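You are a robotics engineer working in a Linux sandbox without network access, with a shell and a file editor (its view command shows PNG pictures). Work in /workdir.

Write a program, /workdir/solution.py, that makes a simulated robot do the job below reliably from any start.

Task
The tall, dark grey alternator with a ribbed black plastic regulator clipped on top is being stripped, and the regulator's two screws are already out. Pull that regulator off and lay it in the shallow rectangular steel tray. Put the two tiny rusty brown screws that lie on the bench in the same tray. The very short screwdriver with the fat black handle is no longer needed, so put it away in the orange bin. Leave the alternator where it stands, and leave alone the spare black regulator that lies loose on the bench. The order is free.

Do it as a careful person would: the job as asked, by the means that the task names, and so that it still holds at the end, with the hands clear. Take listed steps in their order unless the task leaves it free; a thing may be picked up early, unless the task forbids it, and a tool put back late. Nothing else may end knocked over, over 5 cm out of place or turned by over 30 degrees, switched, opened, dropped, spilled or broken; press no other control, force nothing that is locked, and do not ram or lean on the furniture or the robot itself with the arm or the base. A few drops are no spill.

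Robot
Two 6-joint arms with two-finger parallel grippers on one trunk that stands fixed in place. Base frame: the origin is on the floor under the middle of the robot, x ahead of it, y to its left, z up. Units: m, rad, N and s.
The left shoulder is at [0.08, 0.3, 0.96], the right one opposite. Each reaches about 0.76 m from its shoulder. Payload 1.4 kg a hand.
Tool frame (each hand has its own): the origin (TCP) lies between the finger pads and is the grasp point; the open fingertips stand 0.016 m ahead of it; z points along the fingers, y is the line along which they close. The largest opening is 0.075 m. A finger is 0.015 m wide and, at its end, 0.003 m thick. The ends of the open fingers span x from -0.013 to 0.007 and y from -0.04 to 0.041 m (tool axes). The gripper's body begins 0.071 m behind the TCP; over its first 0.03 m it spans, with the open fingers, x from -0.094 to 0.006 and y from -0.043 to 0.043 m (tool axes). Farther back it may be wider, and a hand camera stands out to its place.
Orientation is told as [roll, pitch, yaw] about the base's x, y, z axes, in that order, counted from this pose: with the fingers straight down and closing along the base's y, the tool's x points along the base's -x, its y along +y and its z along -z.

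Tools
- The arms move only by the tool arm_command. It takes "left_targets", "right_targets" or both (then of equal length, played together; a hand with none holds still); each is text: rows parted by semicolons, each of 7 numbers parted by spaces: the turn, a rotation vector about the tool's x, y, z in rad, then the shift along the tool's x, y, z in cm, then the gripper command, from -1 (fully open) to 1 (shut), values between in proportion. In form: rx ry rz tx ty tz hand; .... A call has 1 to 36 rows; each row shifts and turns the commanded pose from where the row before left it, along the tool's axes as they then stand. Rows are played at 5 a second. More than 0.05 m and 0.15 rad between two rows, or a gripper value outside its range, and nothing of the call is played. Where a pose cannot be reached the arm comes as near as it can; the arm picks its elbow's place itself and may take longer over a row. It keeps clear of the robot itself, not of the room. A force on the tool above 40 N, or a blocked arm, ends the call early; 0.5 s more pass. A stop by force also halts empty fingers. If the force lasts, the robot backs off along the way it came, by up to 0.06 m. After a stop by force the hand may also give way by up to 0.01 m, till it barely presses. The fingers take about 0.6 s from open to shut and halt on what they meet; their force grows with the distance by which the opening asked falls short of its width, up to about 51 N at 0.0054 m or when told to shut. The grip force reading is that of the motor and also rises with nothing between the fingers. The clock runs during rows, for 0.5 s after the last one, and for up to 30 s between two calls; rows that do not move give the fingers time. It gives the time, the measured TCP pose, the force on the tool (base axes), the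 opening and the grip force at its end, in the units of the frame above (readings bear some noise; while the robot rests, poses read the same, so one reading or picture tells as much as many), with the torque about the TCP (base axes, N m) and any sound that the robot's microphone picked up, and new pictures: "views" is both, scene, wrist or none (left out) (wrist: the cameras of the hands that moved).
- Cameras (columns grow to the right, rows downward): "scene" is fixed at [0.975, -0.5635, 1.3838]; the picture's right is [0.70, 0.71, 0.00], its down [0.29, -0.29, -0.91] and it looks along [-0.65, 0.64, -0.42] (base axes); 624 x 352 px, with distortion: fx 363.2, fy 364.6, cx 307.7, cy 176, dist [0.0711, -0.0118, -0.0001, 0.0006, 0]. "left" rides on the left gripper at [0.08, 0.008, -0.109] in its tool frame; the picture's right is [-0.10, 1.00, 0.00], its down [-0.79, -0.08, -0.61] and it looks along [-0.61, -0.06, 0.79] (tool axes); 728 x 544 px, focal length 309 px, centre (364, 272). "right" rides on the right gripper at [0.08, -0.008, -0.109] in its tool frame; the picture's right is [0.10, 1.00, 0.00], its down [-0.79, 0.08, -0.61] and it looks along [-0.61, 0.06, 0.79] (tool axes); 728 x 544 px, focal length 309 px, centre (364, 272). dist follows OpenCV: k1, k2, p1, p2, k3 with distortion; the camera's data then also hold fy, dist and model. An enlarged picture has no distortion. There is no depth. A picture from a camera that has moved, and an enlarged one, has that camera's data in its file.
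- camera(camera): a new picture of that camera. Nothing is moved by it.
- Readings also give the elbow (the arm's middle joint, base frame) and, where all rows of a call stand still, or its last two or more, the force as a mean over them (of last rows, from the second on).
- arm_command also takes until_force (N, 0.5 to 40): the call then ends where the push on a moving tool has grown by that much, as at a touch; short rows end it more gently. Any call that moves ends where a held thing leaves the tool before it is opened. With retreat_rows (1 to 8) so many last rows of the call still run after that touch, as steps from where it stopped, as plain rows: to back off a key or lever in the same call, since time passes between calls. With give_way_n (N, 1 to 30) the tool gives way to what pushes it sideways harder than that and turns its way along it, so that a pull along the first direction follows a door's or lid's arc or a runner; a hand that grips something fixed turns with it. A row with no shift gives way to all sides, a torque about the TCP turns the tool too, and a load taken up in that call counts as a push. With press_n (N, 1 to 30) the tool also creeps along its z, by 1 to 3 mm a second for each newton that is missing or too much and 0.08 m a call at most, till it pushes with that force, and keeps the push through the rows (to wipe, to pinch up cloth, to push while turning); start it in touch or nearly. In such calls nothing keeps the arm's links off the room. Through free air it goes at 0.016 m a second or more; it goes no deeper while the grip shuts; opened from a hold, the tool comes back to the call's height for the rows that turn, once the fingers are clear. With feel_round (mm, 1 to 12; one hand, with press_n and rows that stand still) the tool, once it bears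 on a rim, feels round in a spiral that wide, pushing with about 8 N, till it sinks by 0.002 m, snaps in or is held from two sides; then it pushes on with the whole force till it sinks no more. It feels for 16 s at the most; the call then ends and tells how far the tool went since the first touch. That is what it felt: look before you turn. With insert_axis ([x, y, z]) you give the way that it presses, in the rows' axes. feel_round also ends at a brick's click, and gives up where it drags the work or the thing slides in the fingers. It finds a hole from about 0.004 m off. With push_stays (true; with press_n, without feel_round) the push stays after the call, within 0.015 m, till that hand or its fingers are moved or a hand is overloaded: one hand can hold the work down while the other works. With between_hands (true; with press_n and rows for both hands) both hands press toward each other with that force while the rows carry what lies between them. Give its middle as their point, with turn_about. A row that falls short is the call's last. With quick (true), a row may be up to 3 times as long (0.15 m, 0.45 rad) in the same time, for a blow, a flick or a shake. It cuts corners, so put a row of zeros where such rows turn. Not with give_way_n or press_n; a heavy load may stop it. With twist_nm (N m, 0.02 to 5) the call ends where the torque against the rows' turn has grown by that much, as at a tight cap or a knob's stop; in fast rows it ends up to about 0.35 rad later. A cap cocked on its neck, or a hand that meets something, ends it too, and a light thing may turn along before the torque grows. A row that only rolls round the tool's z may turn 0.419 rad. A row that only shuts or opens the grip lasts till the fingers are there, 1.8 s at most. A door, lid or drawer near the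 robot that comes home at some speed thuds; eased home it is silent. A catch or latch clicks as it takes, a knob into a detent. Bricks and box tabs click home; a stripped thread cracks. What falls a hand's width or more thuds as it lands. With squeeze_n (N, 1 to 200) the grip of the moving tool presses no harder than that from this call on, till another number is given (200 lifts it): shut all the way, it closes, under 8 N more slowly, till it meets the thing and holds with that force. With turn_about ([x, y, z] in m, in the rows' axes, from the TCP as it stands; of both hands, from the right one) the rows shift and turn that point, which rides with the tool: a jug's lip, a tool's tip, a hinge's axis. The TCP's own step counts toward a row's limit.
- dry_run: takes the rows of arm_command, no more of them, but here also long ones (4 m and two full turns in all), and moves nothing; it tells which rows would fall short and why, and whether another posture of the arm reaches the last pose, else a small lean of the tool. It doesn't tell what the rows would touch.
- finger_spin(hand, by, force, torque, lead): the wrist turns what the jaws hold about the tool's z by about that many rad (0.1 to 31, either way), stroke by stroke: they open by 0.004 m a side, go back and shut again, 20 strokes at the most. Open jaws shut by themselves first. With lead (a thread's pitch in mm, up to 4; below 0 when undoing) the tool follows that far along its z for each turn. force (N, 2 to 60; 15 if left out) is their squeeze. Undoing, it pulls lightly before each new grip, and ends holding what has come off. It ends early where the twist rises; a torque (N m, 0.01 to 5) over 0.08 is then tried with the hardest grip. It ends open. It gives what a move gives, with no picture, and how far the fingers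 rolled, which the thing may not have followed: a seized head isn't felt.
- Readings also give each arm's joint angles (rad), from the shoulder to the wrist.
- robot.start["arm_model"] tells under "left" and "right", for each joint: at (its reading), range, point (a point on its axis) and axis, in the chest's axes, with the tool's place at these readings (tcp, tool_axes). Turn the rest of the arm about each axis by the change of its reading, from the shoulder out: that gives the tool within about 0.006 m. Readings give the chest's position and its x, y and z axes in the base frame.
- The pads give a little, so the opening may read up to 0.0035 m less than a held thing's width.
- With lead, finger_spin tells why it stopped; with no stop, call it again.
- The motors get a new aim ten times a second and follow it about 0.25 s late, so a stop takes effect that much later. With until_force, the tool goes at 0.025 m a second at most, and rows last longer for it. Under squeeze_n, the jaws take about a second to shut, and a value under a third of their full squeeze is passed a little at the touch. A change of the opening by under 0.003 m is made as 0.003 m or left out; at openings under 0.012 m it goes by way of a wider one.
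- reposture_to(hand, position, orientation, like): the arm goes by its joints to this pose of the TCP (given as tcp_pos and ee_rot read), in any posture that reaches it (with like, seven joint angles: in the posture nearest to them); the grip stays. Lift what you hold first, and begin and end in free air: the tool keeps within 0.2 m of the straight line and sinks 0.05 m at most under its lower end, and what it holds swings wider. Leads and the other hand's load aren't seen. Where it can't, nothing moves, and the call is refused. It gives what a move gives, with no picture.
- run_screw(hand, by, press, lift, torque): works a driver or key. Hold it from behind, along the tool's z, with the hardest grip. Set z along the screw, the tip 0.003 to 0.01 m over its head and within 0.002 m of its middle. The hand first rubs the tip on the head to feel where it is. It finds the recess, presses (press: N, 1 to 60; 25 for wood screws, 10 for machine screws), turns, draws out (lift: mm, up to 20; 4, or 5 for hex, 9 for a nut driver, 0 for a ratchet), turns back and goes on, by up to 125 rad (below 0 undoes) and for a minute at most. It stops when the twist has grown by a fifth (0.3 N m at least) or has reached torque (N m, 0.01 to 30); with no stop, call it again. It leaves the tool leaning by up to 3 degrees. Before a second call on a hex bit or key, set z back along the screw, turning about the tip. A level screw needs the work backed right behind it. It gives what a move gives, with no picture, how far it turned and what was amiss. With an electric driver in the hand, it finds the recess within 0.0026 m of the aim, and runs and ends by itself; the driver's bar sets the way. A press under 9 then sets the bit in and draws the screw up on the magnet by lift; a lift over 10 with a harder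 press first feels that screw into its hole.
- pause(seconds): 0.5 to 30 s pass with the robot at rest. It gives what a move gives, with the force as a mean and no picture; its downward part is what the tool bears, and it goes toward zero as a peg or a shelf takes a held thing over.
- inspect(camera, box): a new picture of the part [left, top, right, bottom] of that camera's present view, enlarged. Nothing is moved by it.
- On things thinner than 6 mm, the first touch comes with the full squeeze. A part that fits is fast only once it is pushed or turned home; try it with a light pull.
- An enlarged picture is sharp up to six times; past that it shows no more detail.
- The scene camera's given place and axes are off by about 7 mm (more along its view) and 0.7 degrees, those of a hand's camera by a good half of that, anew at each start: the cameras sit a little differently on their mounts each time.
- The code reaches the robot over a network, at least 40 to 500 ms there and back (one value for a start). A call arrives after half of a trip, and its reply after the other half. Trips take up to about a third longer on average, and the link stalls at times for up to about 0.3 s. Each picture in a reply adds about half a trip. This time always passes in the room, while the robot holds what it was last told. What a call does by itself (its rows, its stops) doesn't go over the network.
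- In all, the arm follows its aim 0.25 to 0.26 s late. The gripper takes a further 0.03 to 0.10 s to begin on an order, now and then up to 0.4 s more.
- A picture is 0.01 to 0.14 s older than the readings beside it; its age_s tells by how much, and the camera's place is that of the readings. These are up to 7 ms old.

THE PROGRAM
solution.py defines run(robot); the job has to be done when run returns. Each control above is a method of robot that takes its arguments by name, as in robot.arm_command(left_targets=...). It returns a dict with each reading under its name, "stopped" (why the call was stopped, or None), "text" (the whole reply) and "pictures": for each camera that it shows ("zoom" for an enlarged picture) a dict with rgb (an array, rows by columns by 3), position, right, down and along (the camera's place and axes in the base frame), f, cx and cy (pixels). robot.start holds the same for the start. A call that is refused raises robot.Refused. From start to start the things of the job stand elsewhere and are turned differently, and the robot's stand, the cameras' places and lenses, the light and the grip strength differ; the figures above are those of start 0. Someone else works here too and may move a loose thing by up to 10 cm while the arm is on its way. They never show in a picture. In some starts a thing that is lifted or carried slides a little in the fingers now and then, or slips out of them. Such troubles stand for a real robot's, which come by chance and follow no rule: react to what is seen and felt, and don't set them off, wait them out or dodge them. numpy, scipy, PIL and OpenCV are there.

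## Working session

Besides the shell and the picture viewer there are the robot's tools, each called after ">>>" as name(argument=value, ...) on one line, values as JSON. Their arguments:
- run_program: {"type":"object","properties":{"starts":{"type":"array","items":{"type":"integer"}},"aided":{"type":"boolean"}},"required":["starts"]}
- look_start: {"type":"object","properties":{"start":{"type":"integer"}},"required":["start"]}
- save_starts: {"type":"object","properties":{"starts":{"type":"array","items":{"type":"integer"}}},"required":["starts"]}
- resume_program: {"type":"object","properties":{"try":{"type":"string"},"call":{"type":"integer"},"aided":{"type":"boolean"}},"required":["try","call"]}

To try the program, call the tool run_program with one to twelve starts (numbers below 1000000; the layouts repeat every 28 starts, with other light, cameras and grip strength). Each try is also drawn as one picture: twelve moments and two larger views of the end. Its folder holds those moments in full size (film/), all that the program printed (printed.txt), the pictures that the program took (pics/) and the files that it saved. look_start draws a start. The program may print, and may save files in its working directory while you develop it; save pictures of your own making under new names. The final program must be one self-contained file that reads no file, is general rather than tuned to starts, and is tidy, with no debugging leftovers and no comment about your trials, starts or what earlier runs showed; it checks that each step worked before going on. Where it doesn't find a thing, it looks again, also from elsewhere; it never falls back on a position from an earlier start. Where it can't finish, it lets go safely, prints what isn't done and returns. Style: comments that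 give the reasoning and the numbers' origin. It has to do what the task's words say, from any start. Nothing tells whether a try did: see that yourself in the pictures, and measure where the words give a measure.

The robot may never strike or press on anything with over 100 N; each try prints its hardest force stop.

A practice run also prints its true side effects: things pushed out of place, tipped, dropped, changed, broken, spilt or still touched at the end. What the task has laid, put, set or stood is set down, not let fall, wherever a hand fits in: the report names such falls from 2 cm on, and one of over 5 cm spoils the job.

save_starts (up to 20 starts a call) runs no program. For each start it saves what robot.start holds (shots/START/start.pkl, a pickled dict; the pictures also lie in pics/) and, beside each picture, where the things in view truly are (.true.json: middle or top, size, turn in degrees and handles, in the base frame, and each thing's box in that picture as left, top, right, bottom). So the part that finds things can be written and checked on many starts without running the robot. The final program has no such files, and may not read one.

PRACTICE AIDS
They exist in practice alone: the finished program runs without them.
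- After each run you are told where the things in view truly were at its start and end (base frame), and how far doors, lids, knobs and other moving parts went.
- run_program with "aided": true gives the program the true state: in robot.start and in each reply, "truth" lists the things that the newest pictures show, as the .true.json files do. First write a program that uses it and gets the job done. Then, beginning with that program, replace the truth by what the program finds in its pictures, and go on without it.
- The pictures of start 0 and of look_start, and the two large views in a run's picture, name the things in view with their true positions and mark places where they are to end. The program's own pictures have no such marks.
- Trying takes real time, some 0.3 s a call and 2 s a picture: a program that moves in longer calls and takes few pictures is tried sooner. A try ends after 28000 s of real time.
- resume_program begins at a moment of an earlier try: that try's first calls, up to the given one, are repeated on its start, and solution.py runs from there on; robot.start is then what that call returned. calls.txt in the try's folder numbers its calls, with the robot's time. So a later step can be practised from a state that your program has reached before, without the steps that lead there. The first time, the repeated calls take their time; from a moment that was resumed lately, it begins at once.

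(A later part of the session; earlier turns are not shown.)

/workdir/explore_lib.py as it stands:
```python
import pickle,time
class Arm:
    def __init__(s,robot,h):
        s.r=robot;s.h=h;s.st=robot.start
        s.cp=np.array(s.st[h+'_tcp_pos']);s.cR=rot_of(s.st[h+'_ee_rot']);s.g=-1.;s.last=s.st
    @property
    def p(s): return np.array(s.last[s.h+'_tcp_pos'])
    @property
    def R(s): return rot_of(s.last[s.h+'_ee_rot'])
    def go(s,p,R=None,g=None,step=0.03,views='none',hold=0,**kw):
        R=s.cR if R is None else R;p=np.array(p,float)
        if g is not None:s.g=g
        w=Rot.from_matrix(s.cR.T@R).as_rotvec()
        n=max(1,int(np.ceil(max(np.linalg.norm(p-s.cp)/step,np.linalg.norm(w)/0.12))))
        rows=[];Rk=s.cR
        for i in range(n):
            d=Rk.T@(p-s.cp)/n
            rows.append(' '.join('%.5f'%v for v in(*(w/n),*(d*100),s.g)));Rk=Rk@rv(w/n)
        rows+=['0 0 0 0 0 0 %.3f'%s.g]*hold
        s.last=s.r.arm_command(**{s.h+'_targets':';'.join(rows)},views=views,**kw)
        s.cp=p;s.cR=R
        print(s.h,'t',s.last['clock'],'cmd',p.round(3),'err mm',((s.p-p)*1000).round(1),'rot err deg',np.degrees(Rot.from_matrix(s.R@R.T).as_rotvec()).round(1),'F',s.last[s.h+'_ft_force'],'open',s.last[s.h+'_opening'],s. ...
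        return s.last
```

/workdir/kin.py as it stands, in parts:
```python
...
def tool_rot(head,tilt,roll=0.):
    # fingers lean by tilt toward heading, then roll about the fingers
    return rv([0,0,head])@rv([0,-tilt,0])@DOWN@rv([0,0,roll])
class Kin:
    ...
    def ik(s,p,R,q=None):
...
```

>>> run_program(starts=[0], aided=true)

```text
start 0: the program ran to its end; ended at 26 s after 20 calls; force stops 0; side effects: none; picture: runs/003_start0/film.png
truly, at the start (base frame, m): worn regulator middle [0.548, 0.036, 1.022], turned -78.0 degrees; steel parts tray top [0.56, -0.125, 0.883], turned 0.0 degrees; regulator screw middle [0.463, -0.066, 0.886], turned -129.0 degrees; steel parts tray middle [0.56, -0.125, 0.891], turned 0.0 degrees; regulator screw middle [0.452, -0.028, 0.886], turned 103.0 degrees; stubby screwdriver middle [0.595, 0.237, 0.896], turned -90.0 degrees; orange parts bin middle [0.54, -0.25, 0.915], turned 0.0 degrees; red test lead middle [0.451, 0.185, 0.831]; red tool tin middle [0.521, 0.413, 0.892], turned -19.0 degrees; cross bit middle [0.513, 0.424, 0.89], turned -105.0 degrees; red test probe middle [0.484, 0.151, 0.885], turned -22.0 degrees; black test lead middle [0.451, 0.154, 0.806]; multimeter dial middle [0.603, 0.312, 0.915], turned to 0.0 degrees (shut -100.0, open 100.0); digital multimeter middle [0.612, 0.313, 0.901], turned -86.0 degrees; red tin lid middle [0.541, 0.469, 0.892], turned to 180.0 degrees (shut 0.0, open 180.0); black test probe middle [0.519, 0.089, 0.885], turned -26.0 degrees
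truly, at the end (base frame, m): worn regulator middle [0.548, 0.036, 1.022], turned -78.0 degrees; steel parts tray top [0.56, -0.125, 0.883], turned 0.0 degrees; regulator screw middle [0.463, -0.066, 0.886], turned -129.0 degrees; steel parts tray middle [0.56, -0.125, 0.891], turned 0.0 degrees; regulator screw middle [0.452, -0.028, 0.886], turned 103.0 degrees; stubby screwdriver middle [0.595, 0.237, 0.896], turned -90.0 degrees; orange parts bin middle [0.54, -0.25, 0.915], turned 0.0 degrees; multimeter dial middle [0.603, 0.312, 0.915], turned to 0.0 degrees (shut -100.0, open 100.0); digital multimeter middle [0.612, 0.313, 0.901], turned -86.0 degrees; yellow hold button middle [0.628, 0.334, 0.912], slid to -0.0 (shut 0.0, open 0.002); wrench socket middle [0.687, 0.263, 1.07], turned to 0.0 degrees (shut 0.0, open 360.0); red test probe middle [0.484, 0.151, 0.885], turned -22.0 degrees; spare regulator middle [0.637, 0.166, 0.894], turned -138.0 degrees; flat bit middle [0.552, 0.396, 0.89], turned -113.0 degrees; flat bit middle [0.551, 0.407, 0.89], turned -117.0 degrees; cross bit middle [0.513, 0.41, 0.89], turned -103.0 degrees
truly, parts that move: multimeter dial turns from -100 (shut) to 100 (open) degrees: 0 at the start, 0 to 0 on the way, 0 at the end; red tin lid turns from 0 (shut) to 180 (open) degrees: 180 at the start, 180 to 180 on the way, 180 at the end; small bench drawer slides from 0 (shut) to 320 (open) mm: 0 at the start, 0 to 0 on the way, 0 at the end; wrench socket turns from 0 (shut) to 360 (open) degrees: 0 at the start, 0 to 0 on the way, 0 at the end; wrench direction switch slides from -3 (shut) to 3 (open) mm: -3 at the start, -3 to -3 on the way, -3 at the end; wrench trigger slides from 0 (shut) to 7 (open) mm: -0 at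 the start, -0 to -0 on the way, -0 at the end; yellow hold button slides from 0 (shut) to 2 (open) mm: -0 at the start, -0 to -0 on the way, -0 at the end
e from here; it does with the tool turned by [-0.035, -0.262, 0.0] rad about the base axes)', 'truth': [{'name': 'worn regulator', 'centre': [0.548, 0.036, 1.022], 'size': [0.061, 0.087, 0.028], 'yaw': -78.0, 'tilt': 0, 'foot_top_z': [1.008, 1.036]}, {'name': 'steel parts tray', 'top': [0.56, -0.125, 0.883], 'size': [0.13, 0.08], 'yaw': 0.0}, {'name': 'regulator screw', 'centre': [0.463, -0.066, 0.886], 'size': [0.01, 0.01, 0.012], 'yaw': -129.0, 'tilt': 0, 'foot_top_z': [0.88, 0.892]}, {'name': 'steel parts tray', 'centre': [0.56, -0.125, 0.891], 'size': [0.15, 0.1, 0.022], 'yaw': 0.0, 'tilt': 0, 'foot_top_z': [0.88, 0.902]}, {'name': 'regulator screw', 'centre': [0.452, -0.028, 0.886], 'size': [0.01, 0.01, 0.012], 'yaw': 103.0, 'tilt': 0, 'foot_top_z': [0.88, 0.892]}, {'name': 'stubby screwdriver', 'centre': [0.595, 0.237, 0.896], 'size': [0.027, 0.033, 0.09], 'yaw': -90.0, 'tilt': 89, 'foot_top_z': [0.879, 0.914]}, {'name': 'orange parts bin', 'centre': [0.54, -0.25, 0.915], 'size': [0.17, 0.1, 0.07], 'yaw': 0.0, 'tilt': 0, 'foot_top_z': [0.88, 0.95]}, {'name': 'multimeter dial', 'centre': [0.603, 0.312, 0.915], 'handles': [[0.603, 0.312, 0.919]], 'moves': 'turns', 'axis': [0.0, 0.0, 1.0], 'pivot': [0.603, 0.312, 0.913], 'now': 0.0, 'shut_open': [-100.0, 100.0]}, {'name': 'digital multimeter', 'centre': [0.612, 0.313, 0.901], 'size': [0.068, 0.129, 0.042], 'yaw': -86.0, 'tilt': 0, 'foot_top_z': [0.88, 0.922]}, {'name': 'yellow hold button', 'centre': [0.628, 0.334, 0.912], 'moves': 'slides', 'axis': [0.0, 0.0, -1.0], 'now': -0.0, 'shut_open': [0.0, 0.002]}, {'name': 'wrench socket', 'centre': [0.687, 0.263, 1.07],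 'moves': 'turns', 'axis': [-0.26, 0.96, 0.0], 'pivot': [0.69, 0.252, 1.07], 'now': 0.0, 'shut_open': [0.0, 360.0]}, {'name': 'red test probe', 'centre': [0.484, 0.151, 0.885], 'size': [0.013, 0.013, 0.112], 'yaw': -22.0, 'tilt': 92, 'foot_top_z': [0.875, 0.896]}, {'name': 'spare regulator', 'centre': [0.637, 0.166, 0.894], 'size': [0.061, 0.087, 0.028], 'yaw': -138.0, 'tilt': 0, 'foot_top_z': [0.88, 0.908]}, {'name': 'flat bit', 'centre': [0.552, 0.396, 0.89], 'size': [0.008, 0.007, 0.036], 'yaw': -113.0, 'tilt': 90, 'foot_top_z': [0.884, 0.895]}, {'name': 'flat bit', 'centre': [0.551, 0.407, 0.89], 'size': [0.008, 0.007, 0.036], 'yaw': -117.0, 'tilt': 90, 'foot_top_z': [0.884, 0.895]}, {'name': 'cross bit', 'centre': [0.513, 0.41, 0.89], 'size': [0.008, 0.007, 0.036], 'yaw': -103.0, 'tilt': 90, 'foot_top_z': [0.884, 0.895]}], 'pictures': {}}
```

```bash
cd /workdir; ls runs/003_start0 runs/003_start0/pics | tr '\n' ' '; cut -c1-260 runs/003_start0/printed.txt | grep -v '^\(left\|right\)_\|chest'; cat runs/003_start0/calls.txt | cut -c1-120 | head -5
```

```text
runs/003_start0: calls.txt film film.png pics printed.txt solution.py  runs/003_start0/pics: 000_left.json 000_left.png 000_right.json 000_right.png 000_scene.json 000_scene.png 010_right.json 010_right.png 012_right.json 012_right.png 014_right.json 014_right.png 015_right.json 015_right.png 017_left.json 017_left.png 018_left.json 018_left.png 019_zoom.json 019_zoom.png 021_left.json 021_left.png 021_scene.json 021_scene.png 022_zoom.json 022_zoom.png left t 0.8 cmd [0.393 0.299 0.891] err mm [ 0.  -0.2  0. ] rot err deg [0. 0. 0.] F [0.1, -0.2, -0.1] open 0.0751 None
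left t 1.6 cmd [0.393 0.299 0.891] err mm [ 0.  -0.2  0. ] rot err deg [0. 0. 0.] F [-0.3, 0.4, 0.0] open 0.0751 None
left t 3.2 cmd [0.33 0.3  1.  ] err mm [ 0.8 -0.2 -3. ] rot err deg [ 0.1  0.5 -0.3] F [-0.6, -0.7, -2.1] open 0.0751 None
left t 4.8 cmd [0.36 0.3  1.12] err mm [-1.  -1.2 -0.4] rot err deg [-0.1  0.1 -0.3] F [-5.4, 0.9, -6.4] open 0.0751 None
right t 5.5 cmd [ 0.307 -0.301  0.885] err mm [0.1 0.2 0. ] rot err deg [0. 0. 0.] F [0.4, -0.1, 1.0] open 0.0751 None
right t 6.3 cmd [ 0.307 -0.301  0.885] err mm [0.1 0.1 0. ] rot err deg [0. 0. 0.] F [0.1, -0.2, -0.1] open 0.0751 None
right t 7.7 cmd [ 0.33 -0.3   1.  ] err mm [ 0.4 -0.5 -3.5] rot err deg [-0.2  0.6 -0. ] F [-3.8, 0.4, -2.8] open 0.0751 None
right t 9.3 cmd [ 0.36 -0.3   1.12] err mm [0.  0.  0.1] rot err deg [0. 0. 0.] F [-5.1, 1.0, -7.4] open 0.0751 None
clock: 9.3
right joints allow a turn about the tool's z of: [2.094, -2.094]
right t 11.2 cmd [ 0.4  -0.15  1.12] err mm [ 0.3 -1.8  2.1] rot err deg [ 0.  -0.3 -0.5] F [-7.3, -2.6, -7.4] open 0.0751 None
right t 12.8 cmd [ 0.42 -0.1   1.  ] err mm [-0.1 -0.8  4.2] rot err deg [ 0.6 -0.3 -0. ] F [3.6, 0.4, 3.2] open 0.0751 None
right t 14.5 cmd [ 0.42 -0.1   1.12] err mm [ 0.9 -0.1 -2.4] rot err deg [-0.3  0.2 -0.5] F [-7.4, -3.3, -7.8] open 0.0751 None
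right t 15.9 cmd [ 0.49 -0.02  1.1 ] err mm [-1.2 -2.9  2.9] rot err deg [0.  0.2 0.2] F [-9.9, -6.2, -7.8] open 0.0751 None
right t 18.8 cmd [ 0.36 -0.3   1.12] err mm [ 3.5 -0.6 -2.2] rot err deg [ 0.2  0.1 -0.2] F [2.4, 0.3, 1.6] open 0.0751 None
left t 20.2 cmd [0.42 0.2  1.12] err mm [-0.9  1.3  0.6] rot err deg [-0.2  0.   0. ] F [-7.4, 2.6, -8.3] open 0.0751 None
left t 21.8 cmd [0.5  0.08 1.1 ] err mm [-2.5  3.8  1.4] rot err deg [0.1 0.3 0.5] F [-8.1, 4.9, -8.3] open 0.0751 None
left t 23.6 cmd [0.45 0.22 1.1 ] err mm [ 4.2 -1.8 -1.2] rot err deg [-0.  -0.2  0.3] F [5.2, -1.2, 3.3] open 0.0751 None
left t 25.3 cmd [0.54 0.25 1.  ] err mm [-3.2 -1.5  4.4] rot err deg [ 0.   0.1 -0.7] F [-1.4, 0.5, -0.1] open 0.0751 None
2.86 times; it has an f, cx and cy of its own
dict_keys(['stopped', 'text', '2.86 times; it has an f, cx and cy of its own', 'truth', 'pictures']) dict_keys(['position', 'right', 'down', 'along', 'f', 'cx', 'cy', 'age_s', 'rgb'])
[{'name': 'worn regulator', 'centre': [0.548, 0.036, 1.022], 'size': [0.061, 0.087, 0.028], 'yaw': -78.0, 'tilt': 0, 'foot_top_z': [1.008, 1.036]}, {'name': 'steel parts tray', 'top': [0.56, -0.125, 0.883], 'size': [0.13, 0.08], 'yaw': 0.0}, {'name': 'regulato
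{'stopped': None, 'text': 'left hand would fall short: row 1 (row 1: the arm is stretched; short by 0.027 m and 0.0 rad; no clear posture reaches the last pose from here; it does with the tool turned by [-0.035, -0.262, 0.0] rad about the base axes)', 'left ha
1 0.8 s arm_command
2 1.6 s arm_command
3 3.2 s arm_command
4 4.8 s arm_command
5 5.5 s arm_command
```

```bash
cd /workdir; cat > mt.py <<'E'
import sys,cv2,numpy as np
# mt.py out cols scale rot files...
out,cols,sc,rot=sys.argv[1],int(sys.argv[2]),float(sys.argv[3]),int(sys.argv[4])
ims=[]
for f in sys.argv[5:]:
    im=cv2.imread(f)
    if rot and 'scene' not in f: im=im[::-1,::-1].copy()
    im=cv2.resize(im,(int(728*sc),int(728*sc*im.shape[0]/im.shape[1])),interpolation=cv2.INTER_AREA if sc<1 else cv2.INTER_CUBIC)
    cv2.putText(im,'/'.join(f.split('/')[-3:]).replace('pics/','').replace('.png',''),(3,14),0,0.45,(0,255,255),1)
    ims.append(im)
H=max(i.shape[0] for i in ims)
ims=[np.pad(i,((0,H-i.shape[0]),(0,0),(0,0))) for i in ims]
while len(ims)%cols: ims.append(ims[0]*0)
cv2.imwrite(out,np.vstack([np.hstack(ims[i:i+cols]) for i in range(0,len(ims),cols)]))
E
P=runs/003_start0/pics; python3 mt.py v/a.png 2 1 1 $P/010_right.png $P/012_right.png $P/014_right.png $P/015_right.png;  python3 mt.py v/b.png 2 1 1 $P/017_left.png $P/018_left.png $P/019_zoom.png $P/021_left.png
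```

```text
(no output)
```

View /workdir/v/a.png

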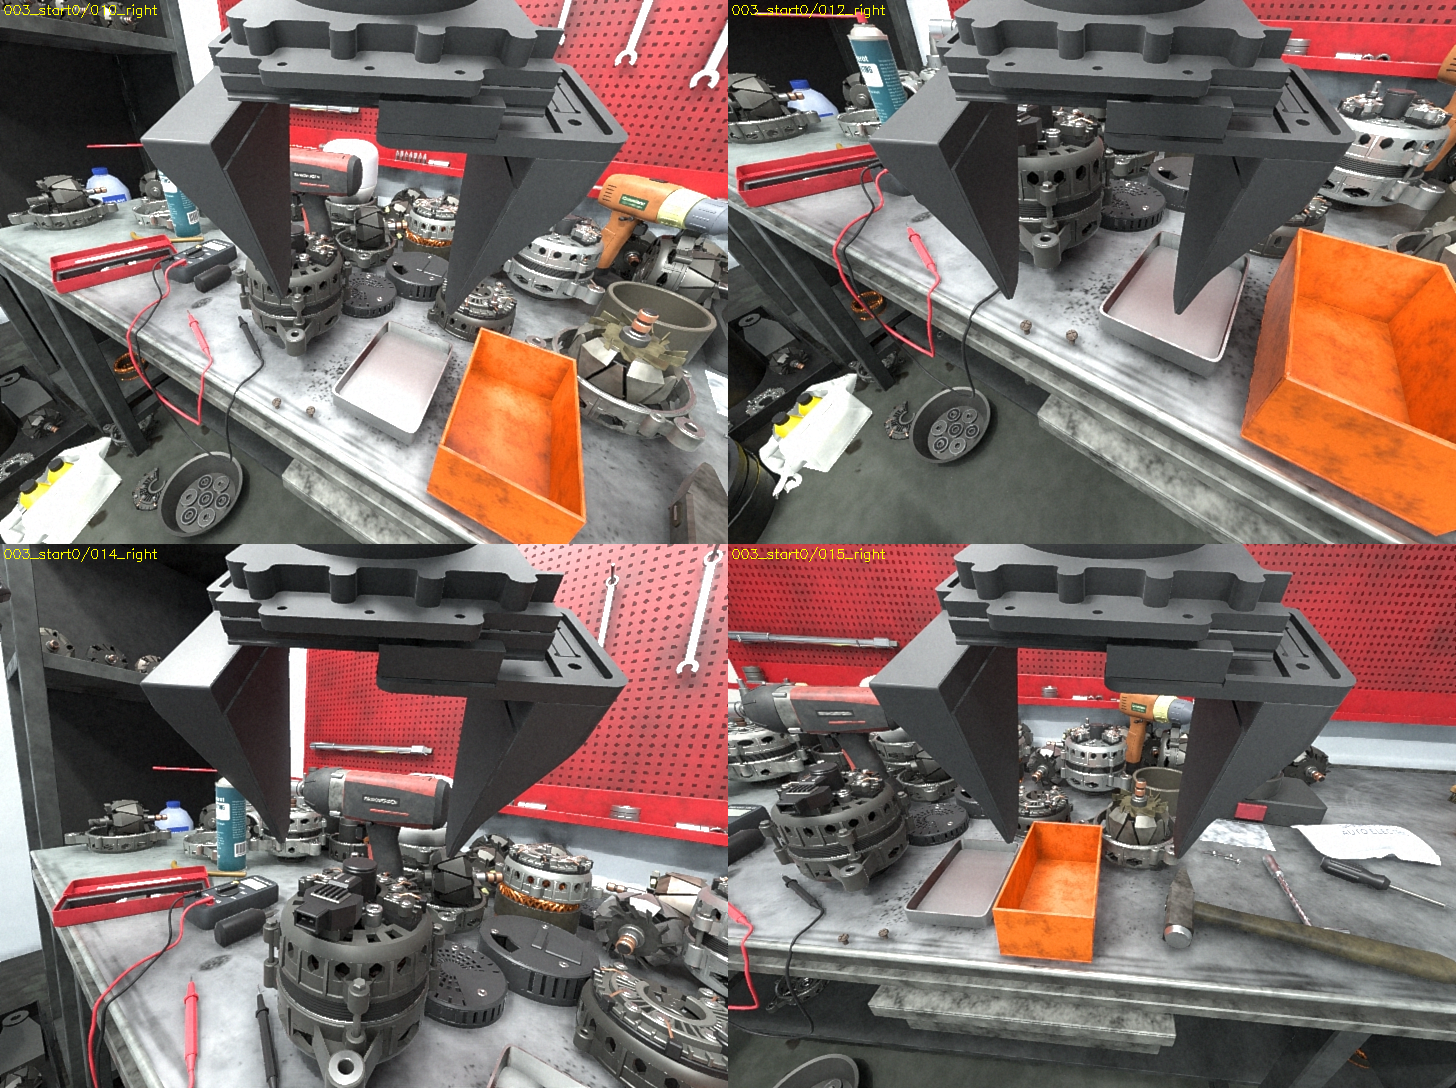

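View /workdir/v/b.png

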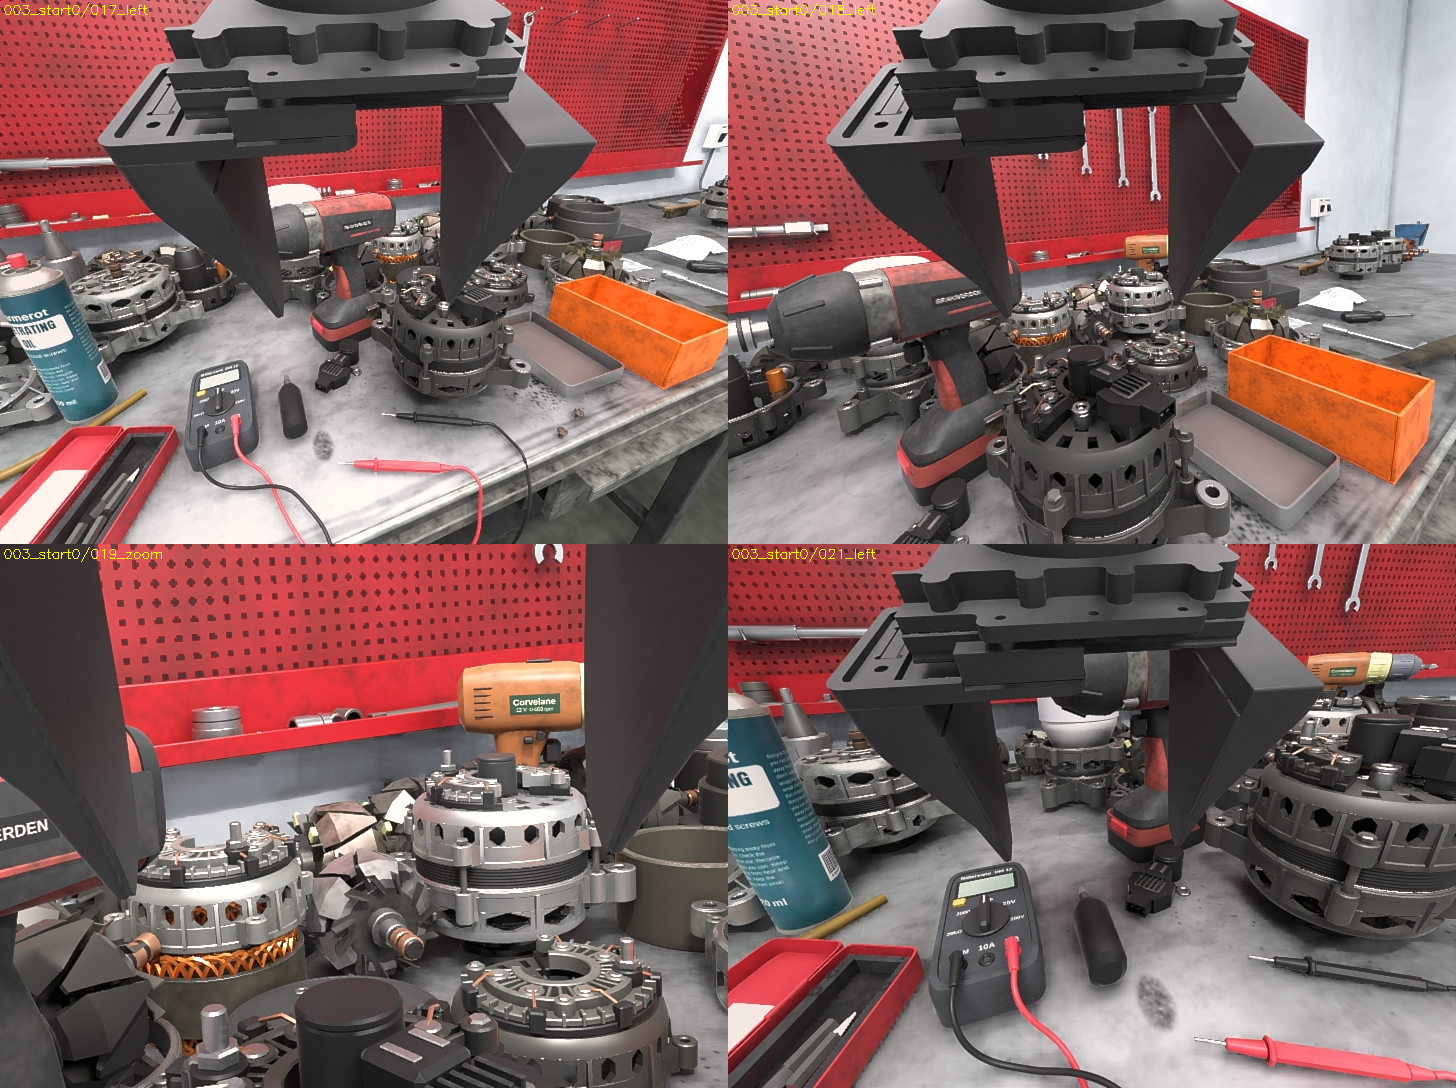

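```bash
cd /workdir; cat >> explore_lib.py <<'E'
def proj(pic,P):
    d=np.array(P,float)-pic['position']
    return np.array([pic['cx']+pic['f']*(d@pic['right'])/(d@pic['along']),pic['cy']+pic['f']*(d@pic['down'])/(d@pic['along'])])
def zoom_at(robot,h,pic,P,half):
    u,v=proj(pic,P);w=pic['f']*half/np.linalg.norm(np.array(P)-pic['position'])
    b=[int(max(0,u-w)),int(max(0,v-w*.75)),int(min(728,u+w)),int(min(544,v+w*.75))]
    r=robot.inspect(camera=h,box=b);print(b,r['pictures']['zoom']['rgb'].shape,r['pictures']['zoom']['f']);return r
E
cat > e1.py <<'E'
def run(robot):
    L=Arm(robot,'left');Rr=Arm(robot,'right');D=np.radians
    for a,sg in((L,1),(Rr,-1)):
        a.go([0.33,0.3*sg,1.0],tool_rot(0,D(10)))
        a.go([0.36,0.3*sg,1.12],tool_rot(0,D(25)))
    reg=[0.548,0.036,1.022]
    def shot(a,p,R,P,half):
        r=a.go(p,R,views='wrist');zoom_at(robot,a.h,r['pictures'][a.h],P,half)
    Rr.go([0.42,-0.1,1.12],tool_rot(D(35),D(30)))
    shot(Rr,[0.53,0.02,1.09],tool_rot(D(35),D(48)),reg,0.08)
    shot(Rr,[0.50,0.03,1.07],tool_rot(D(0),D(42)),reg,0.08)
    Rr.go([0.40,-0.1,1.08],tool_rot(D(25),D(25)))
    shot(Rr,[0.44,-0.06,0.93],tool_rot(D(25),D(10)),[0.458,-0.047,0.886],0.04)
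    Rr.go([0.40,-0.1,1.08],tool_rot(D(25),D(25)))
    Rr.go([0.36,-0.3,1.12],tool_rot(0,D(25)))
    L.go([0.42,0.2,1.12],tool_rot(D(-15),D(25)))
    shot(L,[0.55,0.05,1.09],tool_rot(D(-28),D(42)),reg,0.08)
    shot(L,[0.55,0.09,1.08],tool_rot(D(-55),D(45)),reg,0.08)
    L.go([0.5,0.22,1.10],tool_rot(D(-15),D(35)))
    shot(L,[0.59,0.21,0.97],tool_rot(D(-8),D(28)),[0.61,0.2,0.89],0.09)
E
cat kin.py explore_lib.py e1.py > solution.py
```

```text
(no output)
```

>>> run_program(starts=[0])

```text
start 0: the program ran to its end; ended at 28 s after 22 calls; force stops 0; side effects: none; picture: runs/004_start0/film.png
truly, at the start (base frame, m): worn regulator middle [0.548, 0.036, 1.022], turned -78.0 degrees; steel parts tray top [0.56, -0.125, 0.883], turned 0.0 degrees; regulator screw middle [0.463, -0.066, 0.886], turned -129.0 degrees; steel parts tray middle [0.56, -0.125, 0.891], turned 0.0 degrees; regulator screw middle [0.452, -0.028, 0.886], turned 103.0 degrees; stubby screwdriver middle [0.595, 0.237, 0.896], turned -90.0 degrees; orange parts bin middle [0.54, -0.25, 0.915], turned 0.0 degrees; red test lead middle [0.451, 0.185, 0.831]; red tool tin middle [0.521, 0.413, 0.892], turned -19.0 degrees; cross bit middle [0.513, 0.424, 0.89], turned -105.0 degrees; red test probe middle [0.484, 0.151, 0.885], turned -22.0 degrees; black test lead middle [0.451, 0.154, 0.806]; multimeter dial middle [0.603, 0.312, 0.915], turned to 0.0 degrees (shut -100.0, open 100.0); digital multimeter middle [0.612, 0.313, 0.901], turned -86.0 degrees; red tin lid middle [0.541, 0.469, 0.892], turned to 180.0 degrees (shut 0.0, open 180.0); black test probe middle [0.519, 0.089, 0.885], turned -26.0 degrees
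truly, at the end (base frame, m): worn regulator middle [0.548, 0.036, 1.022], turned -78.0 degrees; steel parts tray top [0.56, -0.125, 0.883], turned 0.0 degrees; regulator screw middle [0.463, -0.066, 0.886], turned -129.0 degrees; steel parts tray middle [0.56, -0.125, 0.891], turned 0.0 degrees; regulator screw middle [0.452, -0.028, 0.886], turned 103.0 degrees; stubby screwdriver middle [0.595, 0.237, 0.896], turned -90.0 degrees; orange parts bin middle [0.54, -0.25, 0.915], turned 0.0 degrees; multimeter dial middle [0.603, 0.312, 0.915], turned to 0.0 degrees (shut -100.0, open 100.0); digital multimeter middle [0.612, 0.313, 0.901], turned -86.0 degrees; spare regulator middle [0.637, 0.166, 0.894], turned -138.0 degrees; yellow hold button middle [0.628, 0.334, 0.912], slid to -0.0 (shut 0.0, open 0.002); red test probe middle [0.484, 0.151, 0.885], turned -22.0 degrees; wrench socket middle [0.687, 0.263, 1.07], turned to 0.0 degrees (shut 0.0, open 360.0); black test probe middle [0.519, 0.089, 0.885], turned -26.0 degrees; battery release button middle [0.711, 0.174, 0.914], slid to -0.0 (shut 0.0, open 0.002); red test lead middle [0.451, 0.185, 0.831]
truly, parts that move: multimeter dial turns from -100 (shut) to 100 (open) degrees: 0 at the start, 0 to 0 on the way, 0 at the end; red tin lid turns from 0 (shut) to 180 (open) degrees: 180 at the start, 180 to 180 on the way, 180 at the end; small bench drawer slides from 0 (shut) to 320 (open) mm: 0 at the start, 0 to 0 on the way, 0 at the end; wrench direction switch slides from -3 (shut) to 3 (open) mm: -3 at the start, -3 to -3 on the way, -3 at the end; wrench trigger slides from 0 (shut) to 7 (open) mm: -0 at the start, -0 to -0 on the way, -0 at the end; wrench socket turns from 0 (shut) to 360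 (open) degrees: 0 at the start, 0 to 0 on the way, 0 at the end; battery release button slides from 0 (shut) to 2 (open) mm: -0 at the start, -0 to -0 on the way, -0 at the end; yellow hold button slides from 0 (shut) to 2 (open) mm: -0 at the start, -0 to -0 on the way, -0 at the end
left t 1.7 cmd [0.33 0.3  1.  ] err mm [ 2.1  0.3 -2.1] rot err deg [-0.  -0.  -0.2] F [2.7, -0.5, 1.0] open 0.0751 None
left t 3.3 cmd [0.36 0.3  1.12] err mm [-0.7 -0.2  0.6] rot err deg [-0.1 -0.3 -0.2] F [-1.2, 0.3, -1.9] open 0.0751 None
right t 4.8 cmd [ 0.33 -0.3   1.  ] err mm [ 0.6  0.1 -3.8] rot err deg [-0.1  0.8  0.2] F [-1.1, 0.1, -2.4] open 0.0751 None
right t 6.3 cmd [ 0.36 -0.3   1.12] err mm [-0.6 -0.3  0.4] rot err deg [-0.1 -0.2  0.1] F [-4.5, -0.5, -4.9] open 0.0751 None
right t 8.3 cmd [ 0.42 -0.1   1.12] err mm [ 1.4 -1.2  2.1] rot err deg [ 0.1 -0.6 -0.4] F [-3.1, -1.6, -2.5] open 0.0751 None
right t 10.2 cmd [0.53 0.02 1.09] err mm [ 1.9 -0.4  6.9] rot err deg [ 0.6 -0.8  0.4] F [-6.4, -5.6, -3.3] open 0.0751 None
[242, 23, 518, 229] (544, 728, 3) 816.2
right t 11.8 cmd [0.5  0.03 1.07] err mm [17.  -7.6 12.8] rot err deg [ 1.4 -3.5 20.7] F [-3.5, -2.7, -1.1] open 0.0751 None
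[236, 66, 503, 266] (544, 728, 3) 841.7
right t 13.8 cmd [ 0.4  -0.1   1.08] err mm [ 69.7 -33.6   1.4] rot err deg [ 0.6 -3.  19.9] F [-4.8, -1.1, -3.4] open 0.0751 None
right t 15.7 cmd [ 0.44 -0.06  0.93] err mm [ 60.5 -17.4   8.7] rot err deg [ 1.6 -4.1 20.7] F [-11.6, -6.4, -4.1] open 0.0751 None
[398, 135, 536, 239] (544, 728, 3) 1618.6
right t 17.9 cmd [ 0.4  -0.1   1.08] err mm [ 69.5 -32.5  -4.7] rot err deg [ 0.7 -2.6 19.9] F [-4.7, -1.2, -5.7] open 0.0751 None
right t 19.7 cmd [ 0.36 -0.3   1.12] err mm [135.5  30.4  -9.9] rot err deg [-0.1 -6.3 28.5] F [-9.1, -0.2, -8.3] open 0.0751 None
left t 21.1 cmd [0.42 0.2  1.12] err mm [-1.5  1.8  0.8] rot err deg [-0.2 -0.1  0. ] F [-5.7, 1.9, -5.9] open 0.0751 None
left t 22.9 cmd [0.55 0.05 1.09] err mm [-24.7  28.6   7.1] rot err deg [1.  2.8 2.6] F [-2.4, 2.6, -0.6] open 0.0751 None
[194, 76, 435, 257] (544, 728, 3) 930.0
left t 24.4 cmd [0.55 0.09 1.08] err mm [-24.8  23.8   1.8] rot err deg [1.2 2.6 2.3] F [-2.5, -0.2, -2.0] open 0.0751 None
[219, 125, 435, 286] (544, 728, 3) 1042.9
left t 26.4 cmd [0.5  0.22 1.1 ] err mm [-24.6  19.5   4.7] rot err deg [1.1 2.8 1.2] F [7.8, -2.3, 5.7] open 0.0751 None
left t 28.2 cmd [0.59 0.21 0.97] err mm [-37.2  26.    6.5] rot err deg [0.9 3.  1.2] F [2.3, -0.1, 0.1] open 0.0751 None
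[209, 118, 442, 293] (544, 728, 3) 961.9
```

```bash
cd /workdir; P=runs/004_start0/pics; ls $P/*zoom.png; python3 mt.py v/a.png 2 1 1 $P/*zoom.png
```

```text
runs/004_start0/pics/008_zoom.png
runs/004_start0/pics/011_zoom.png
runs/004_start0/pics/014_zoom.png
runs/004_start0/pics/020_zoom.png
runs/004_start0/pics/023_zoom.png
runs/004_start0/pics/027_zoom.png
```

View /workdir/v/a.png

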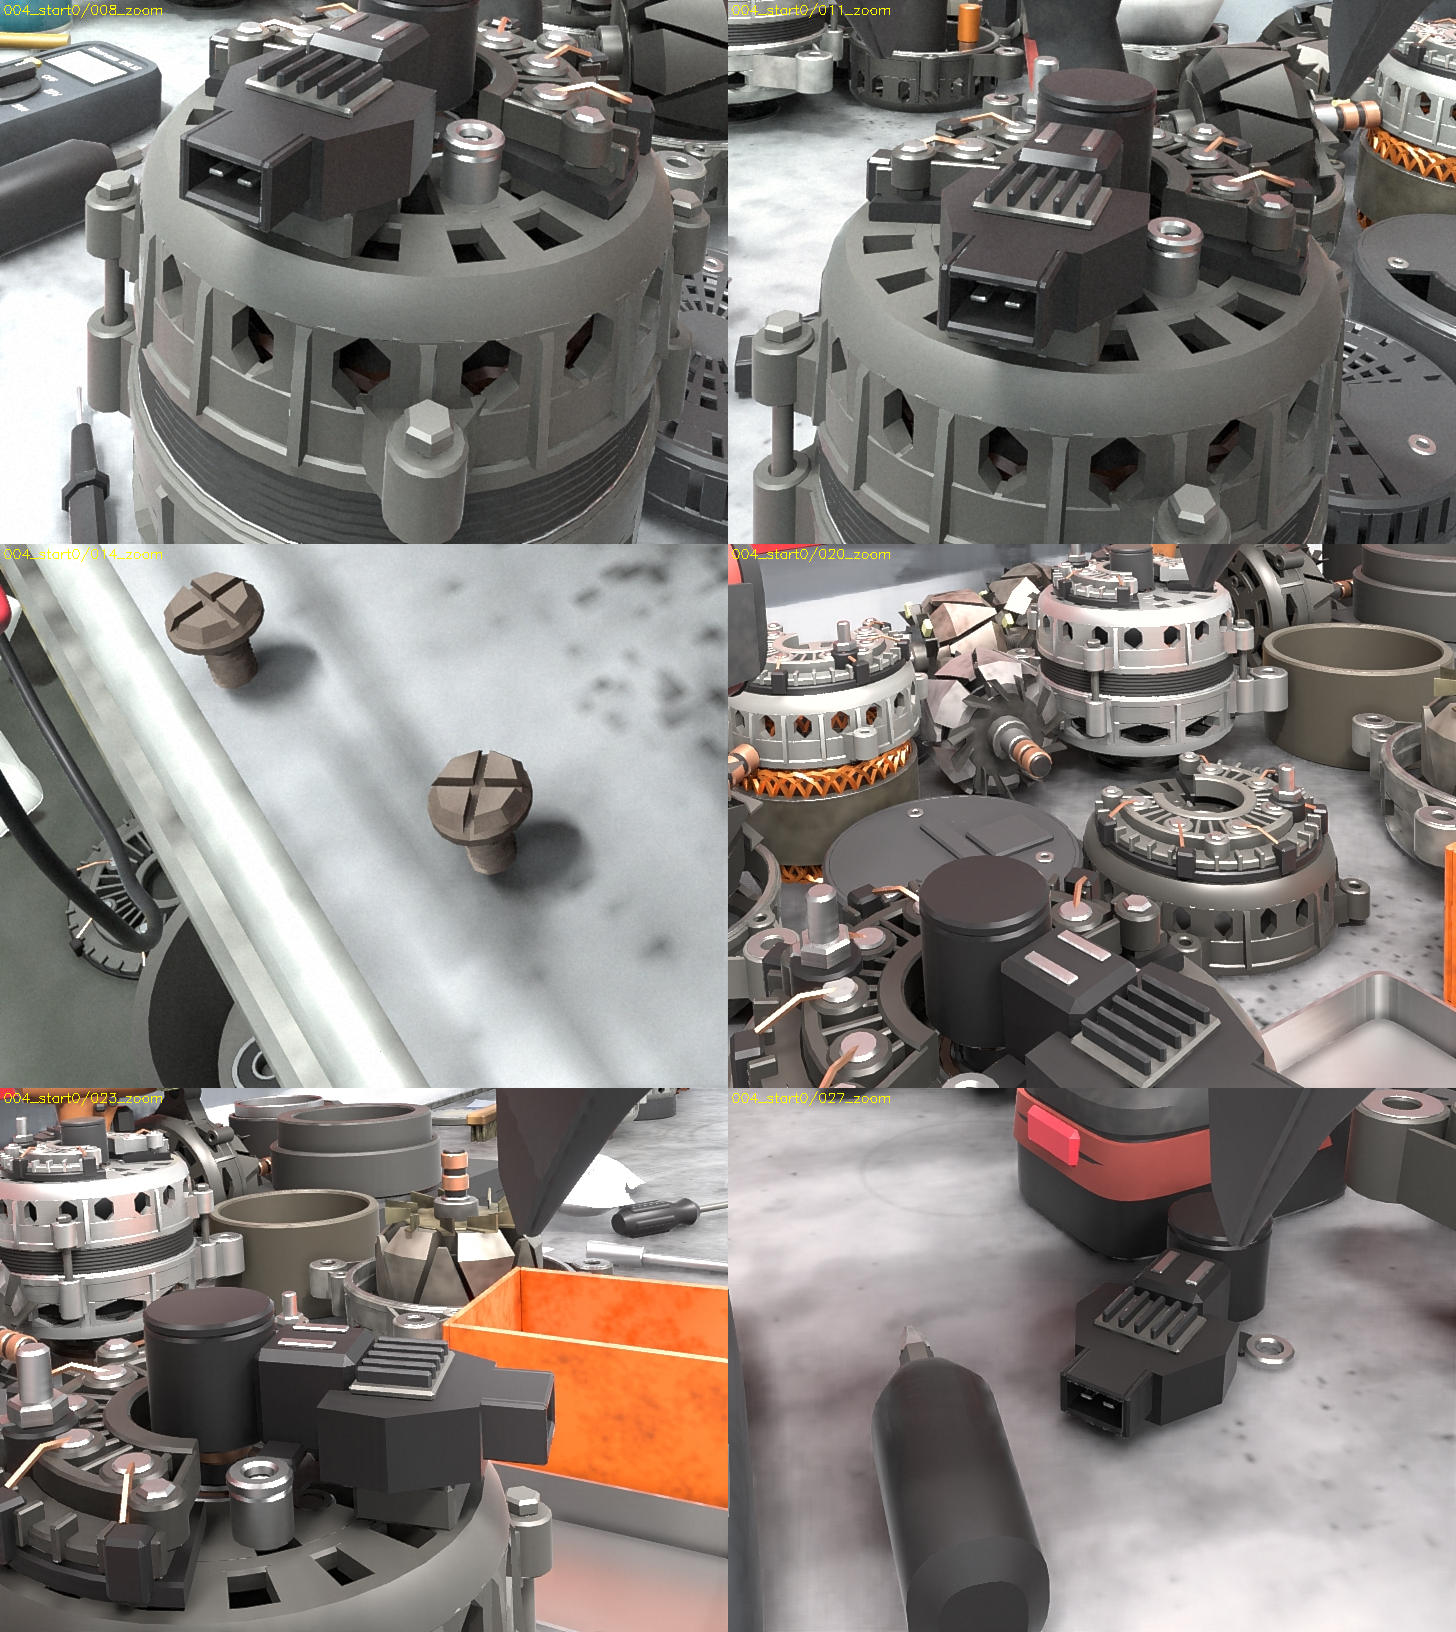

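```bash
cd /workdir
cat > e1.py <<'E'
def run(robot):
    L=Arm(robot,'left');Rr=Arm(robot,'right');D=np.radians
    K={h:Kin(robot.start['arm_model'][h],np.array(robot.start['chest position'])) for h in('left','right')}
    log=[]
    def shot(a,p,head,tilt,roll=0,views='wrist'):
        R=tool_rot(D(head),D(tilt),D(roll))
        q,ok=K[a.h].ik(np.array(p)+[0.008,0,0.005],R,a.last[a.h+'_joint angles'])
        if not ok: print('unreach',p,head,tilt);return
        r=a.go(p,R,views=views,hold=1)
        if views!='none': log.append((a.h,r))
    for a,sg in((L,1),(Rr,-1)):
        a.go([0.33,0.3*sg,1.0],tool_rot(0,D(10)))
        a.go([0.34,0.3*sg,1.10],tool_rot(0,D(25)))
    for s in [([.36,-.3,1.10],0,25),([.42,-.27,1.10],5,25),([.38,-.2,1.10],15,20),([.38,-.12,1.10],25,22),([.44,-.12,1.10],25,30),([.44,-.12,1.05],25,20),
              ([.40,-.12,1.0],25,10),([.40,-.12,1.0],0,10),([.44,-.1,.95],25,10),([.47,-.12,.96],15,20),([.5,-.12,1.0],10,30),([.50,-.12,1.0],10,45),([.47,-.06,1.07],25,40),([.49,0,1.07],25,50),([.42,0,1.08],25,40),([.38,-.05,1.1],35,25),([.36,-.3,1.10],0,25)]:
        shot(Rr,*s)
    for s in [([.36,.3,1.10],0,25),([.42,.25,1.10],-5,25),([.5,.24,1.02],-5,25),([.55,.24,.97],-5,25),([.46,.2,1.08],-15,30),([.40,.12,1.10],-25,25),([.48,.08,1.08],-28,40),([.42,0.02,1.08],-35,30),([.42,-.03,1.0],-40,25),([.43,-.05,.96],-45,25),([.40,0,1.05],-20,25),([.36,.15,1.10],-25,20)]:
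        shot(L,*s)
    pickle.dump((robot.start,log),open('log.pkl','wb'))
E
sed -i "s/^        print(s.h,'t'/        if getattr(s,'verbose',0):print(s.h,'t'/" explore_lib.py
cat kin.py explore_lib.py e1.py > solution.py
```

```text
(no output)
```

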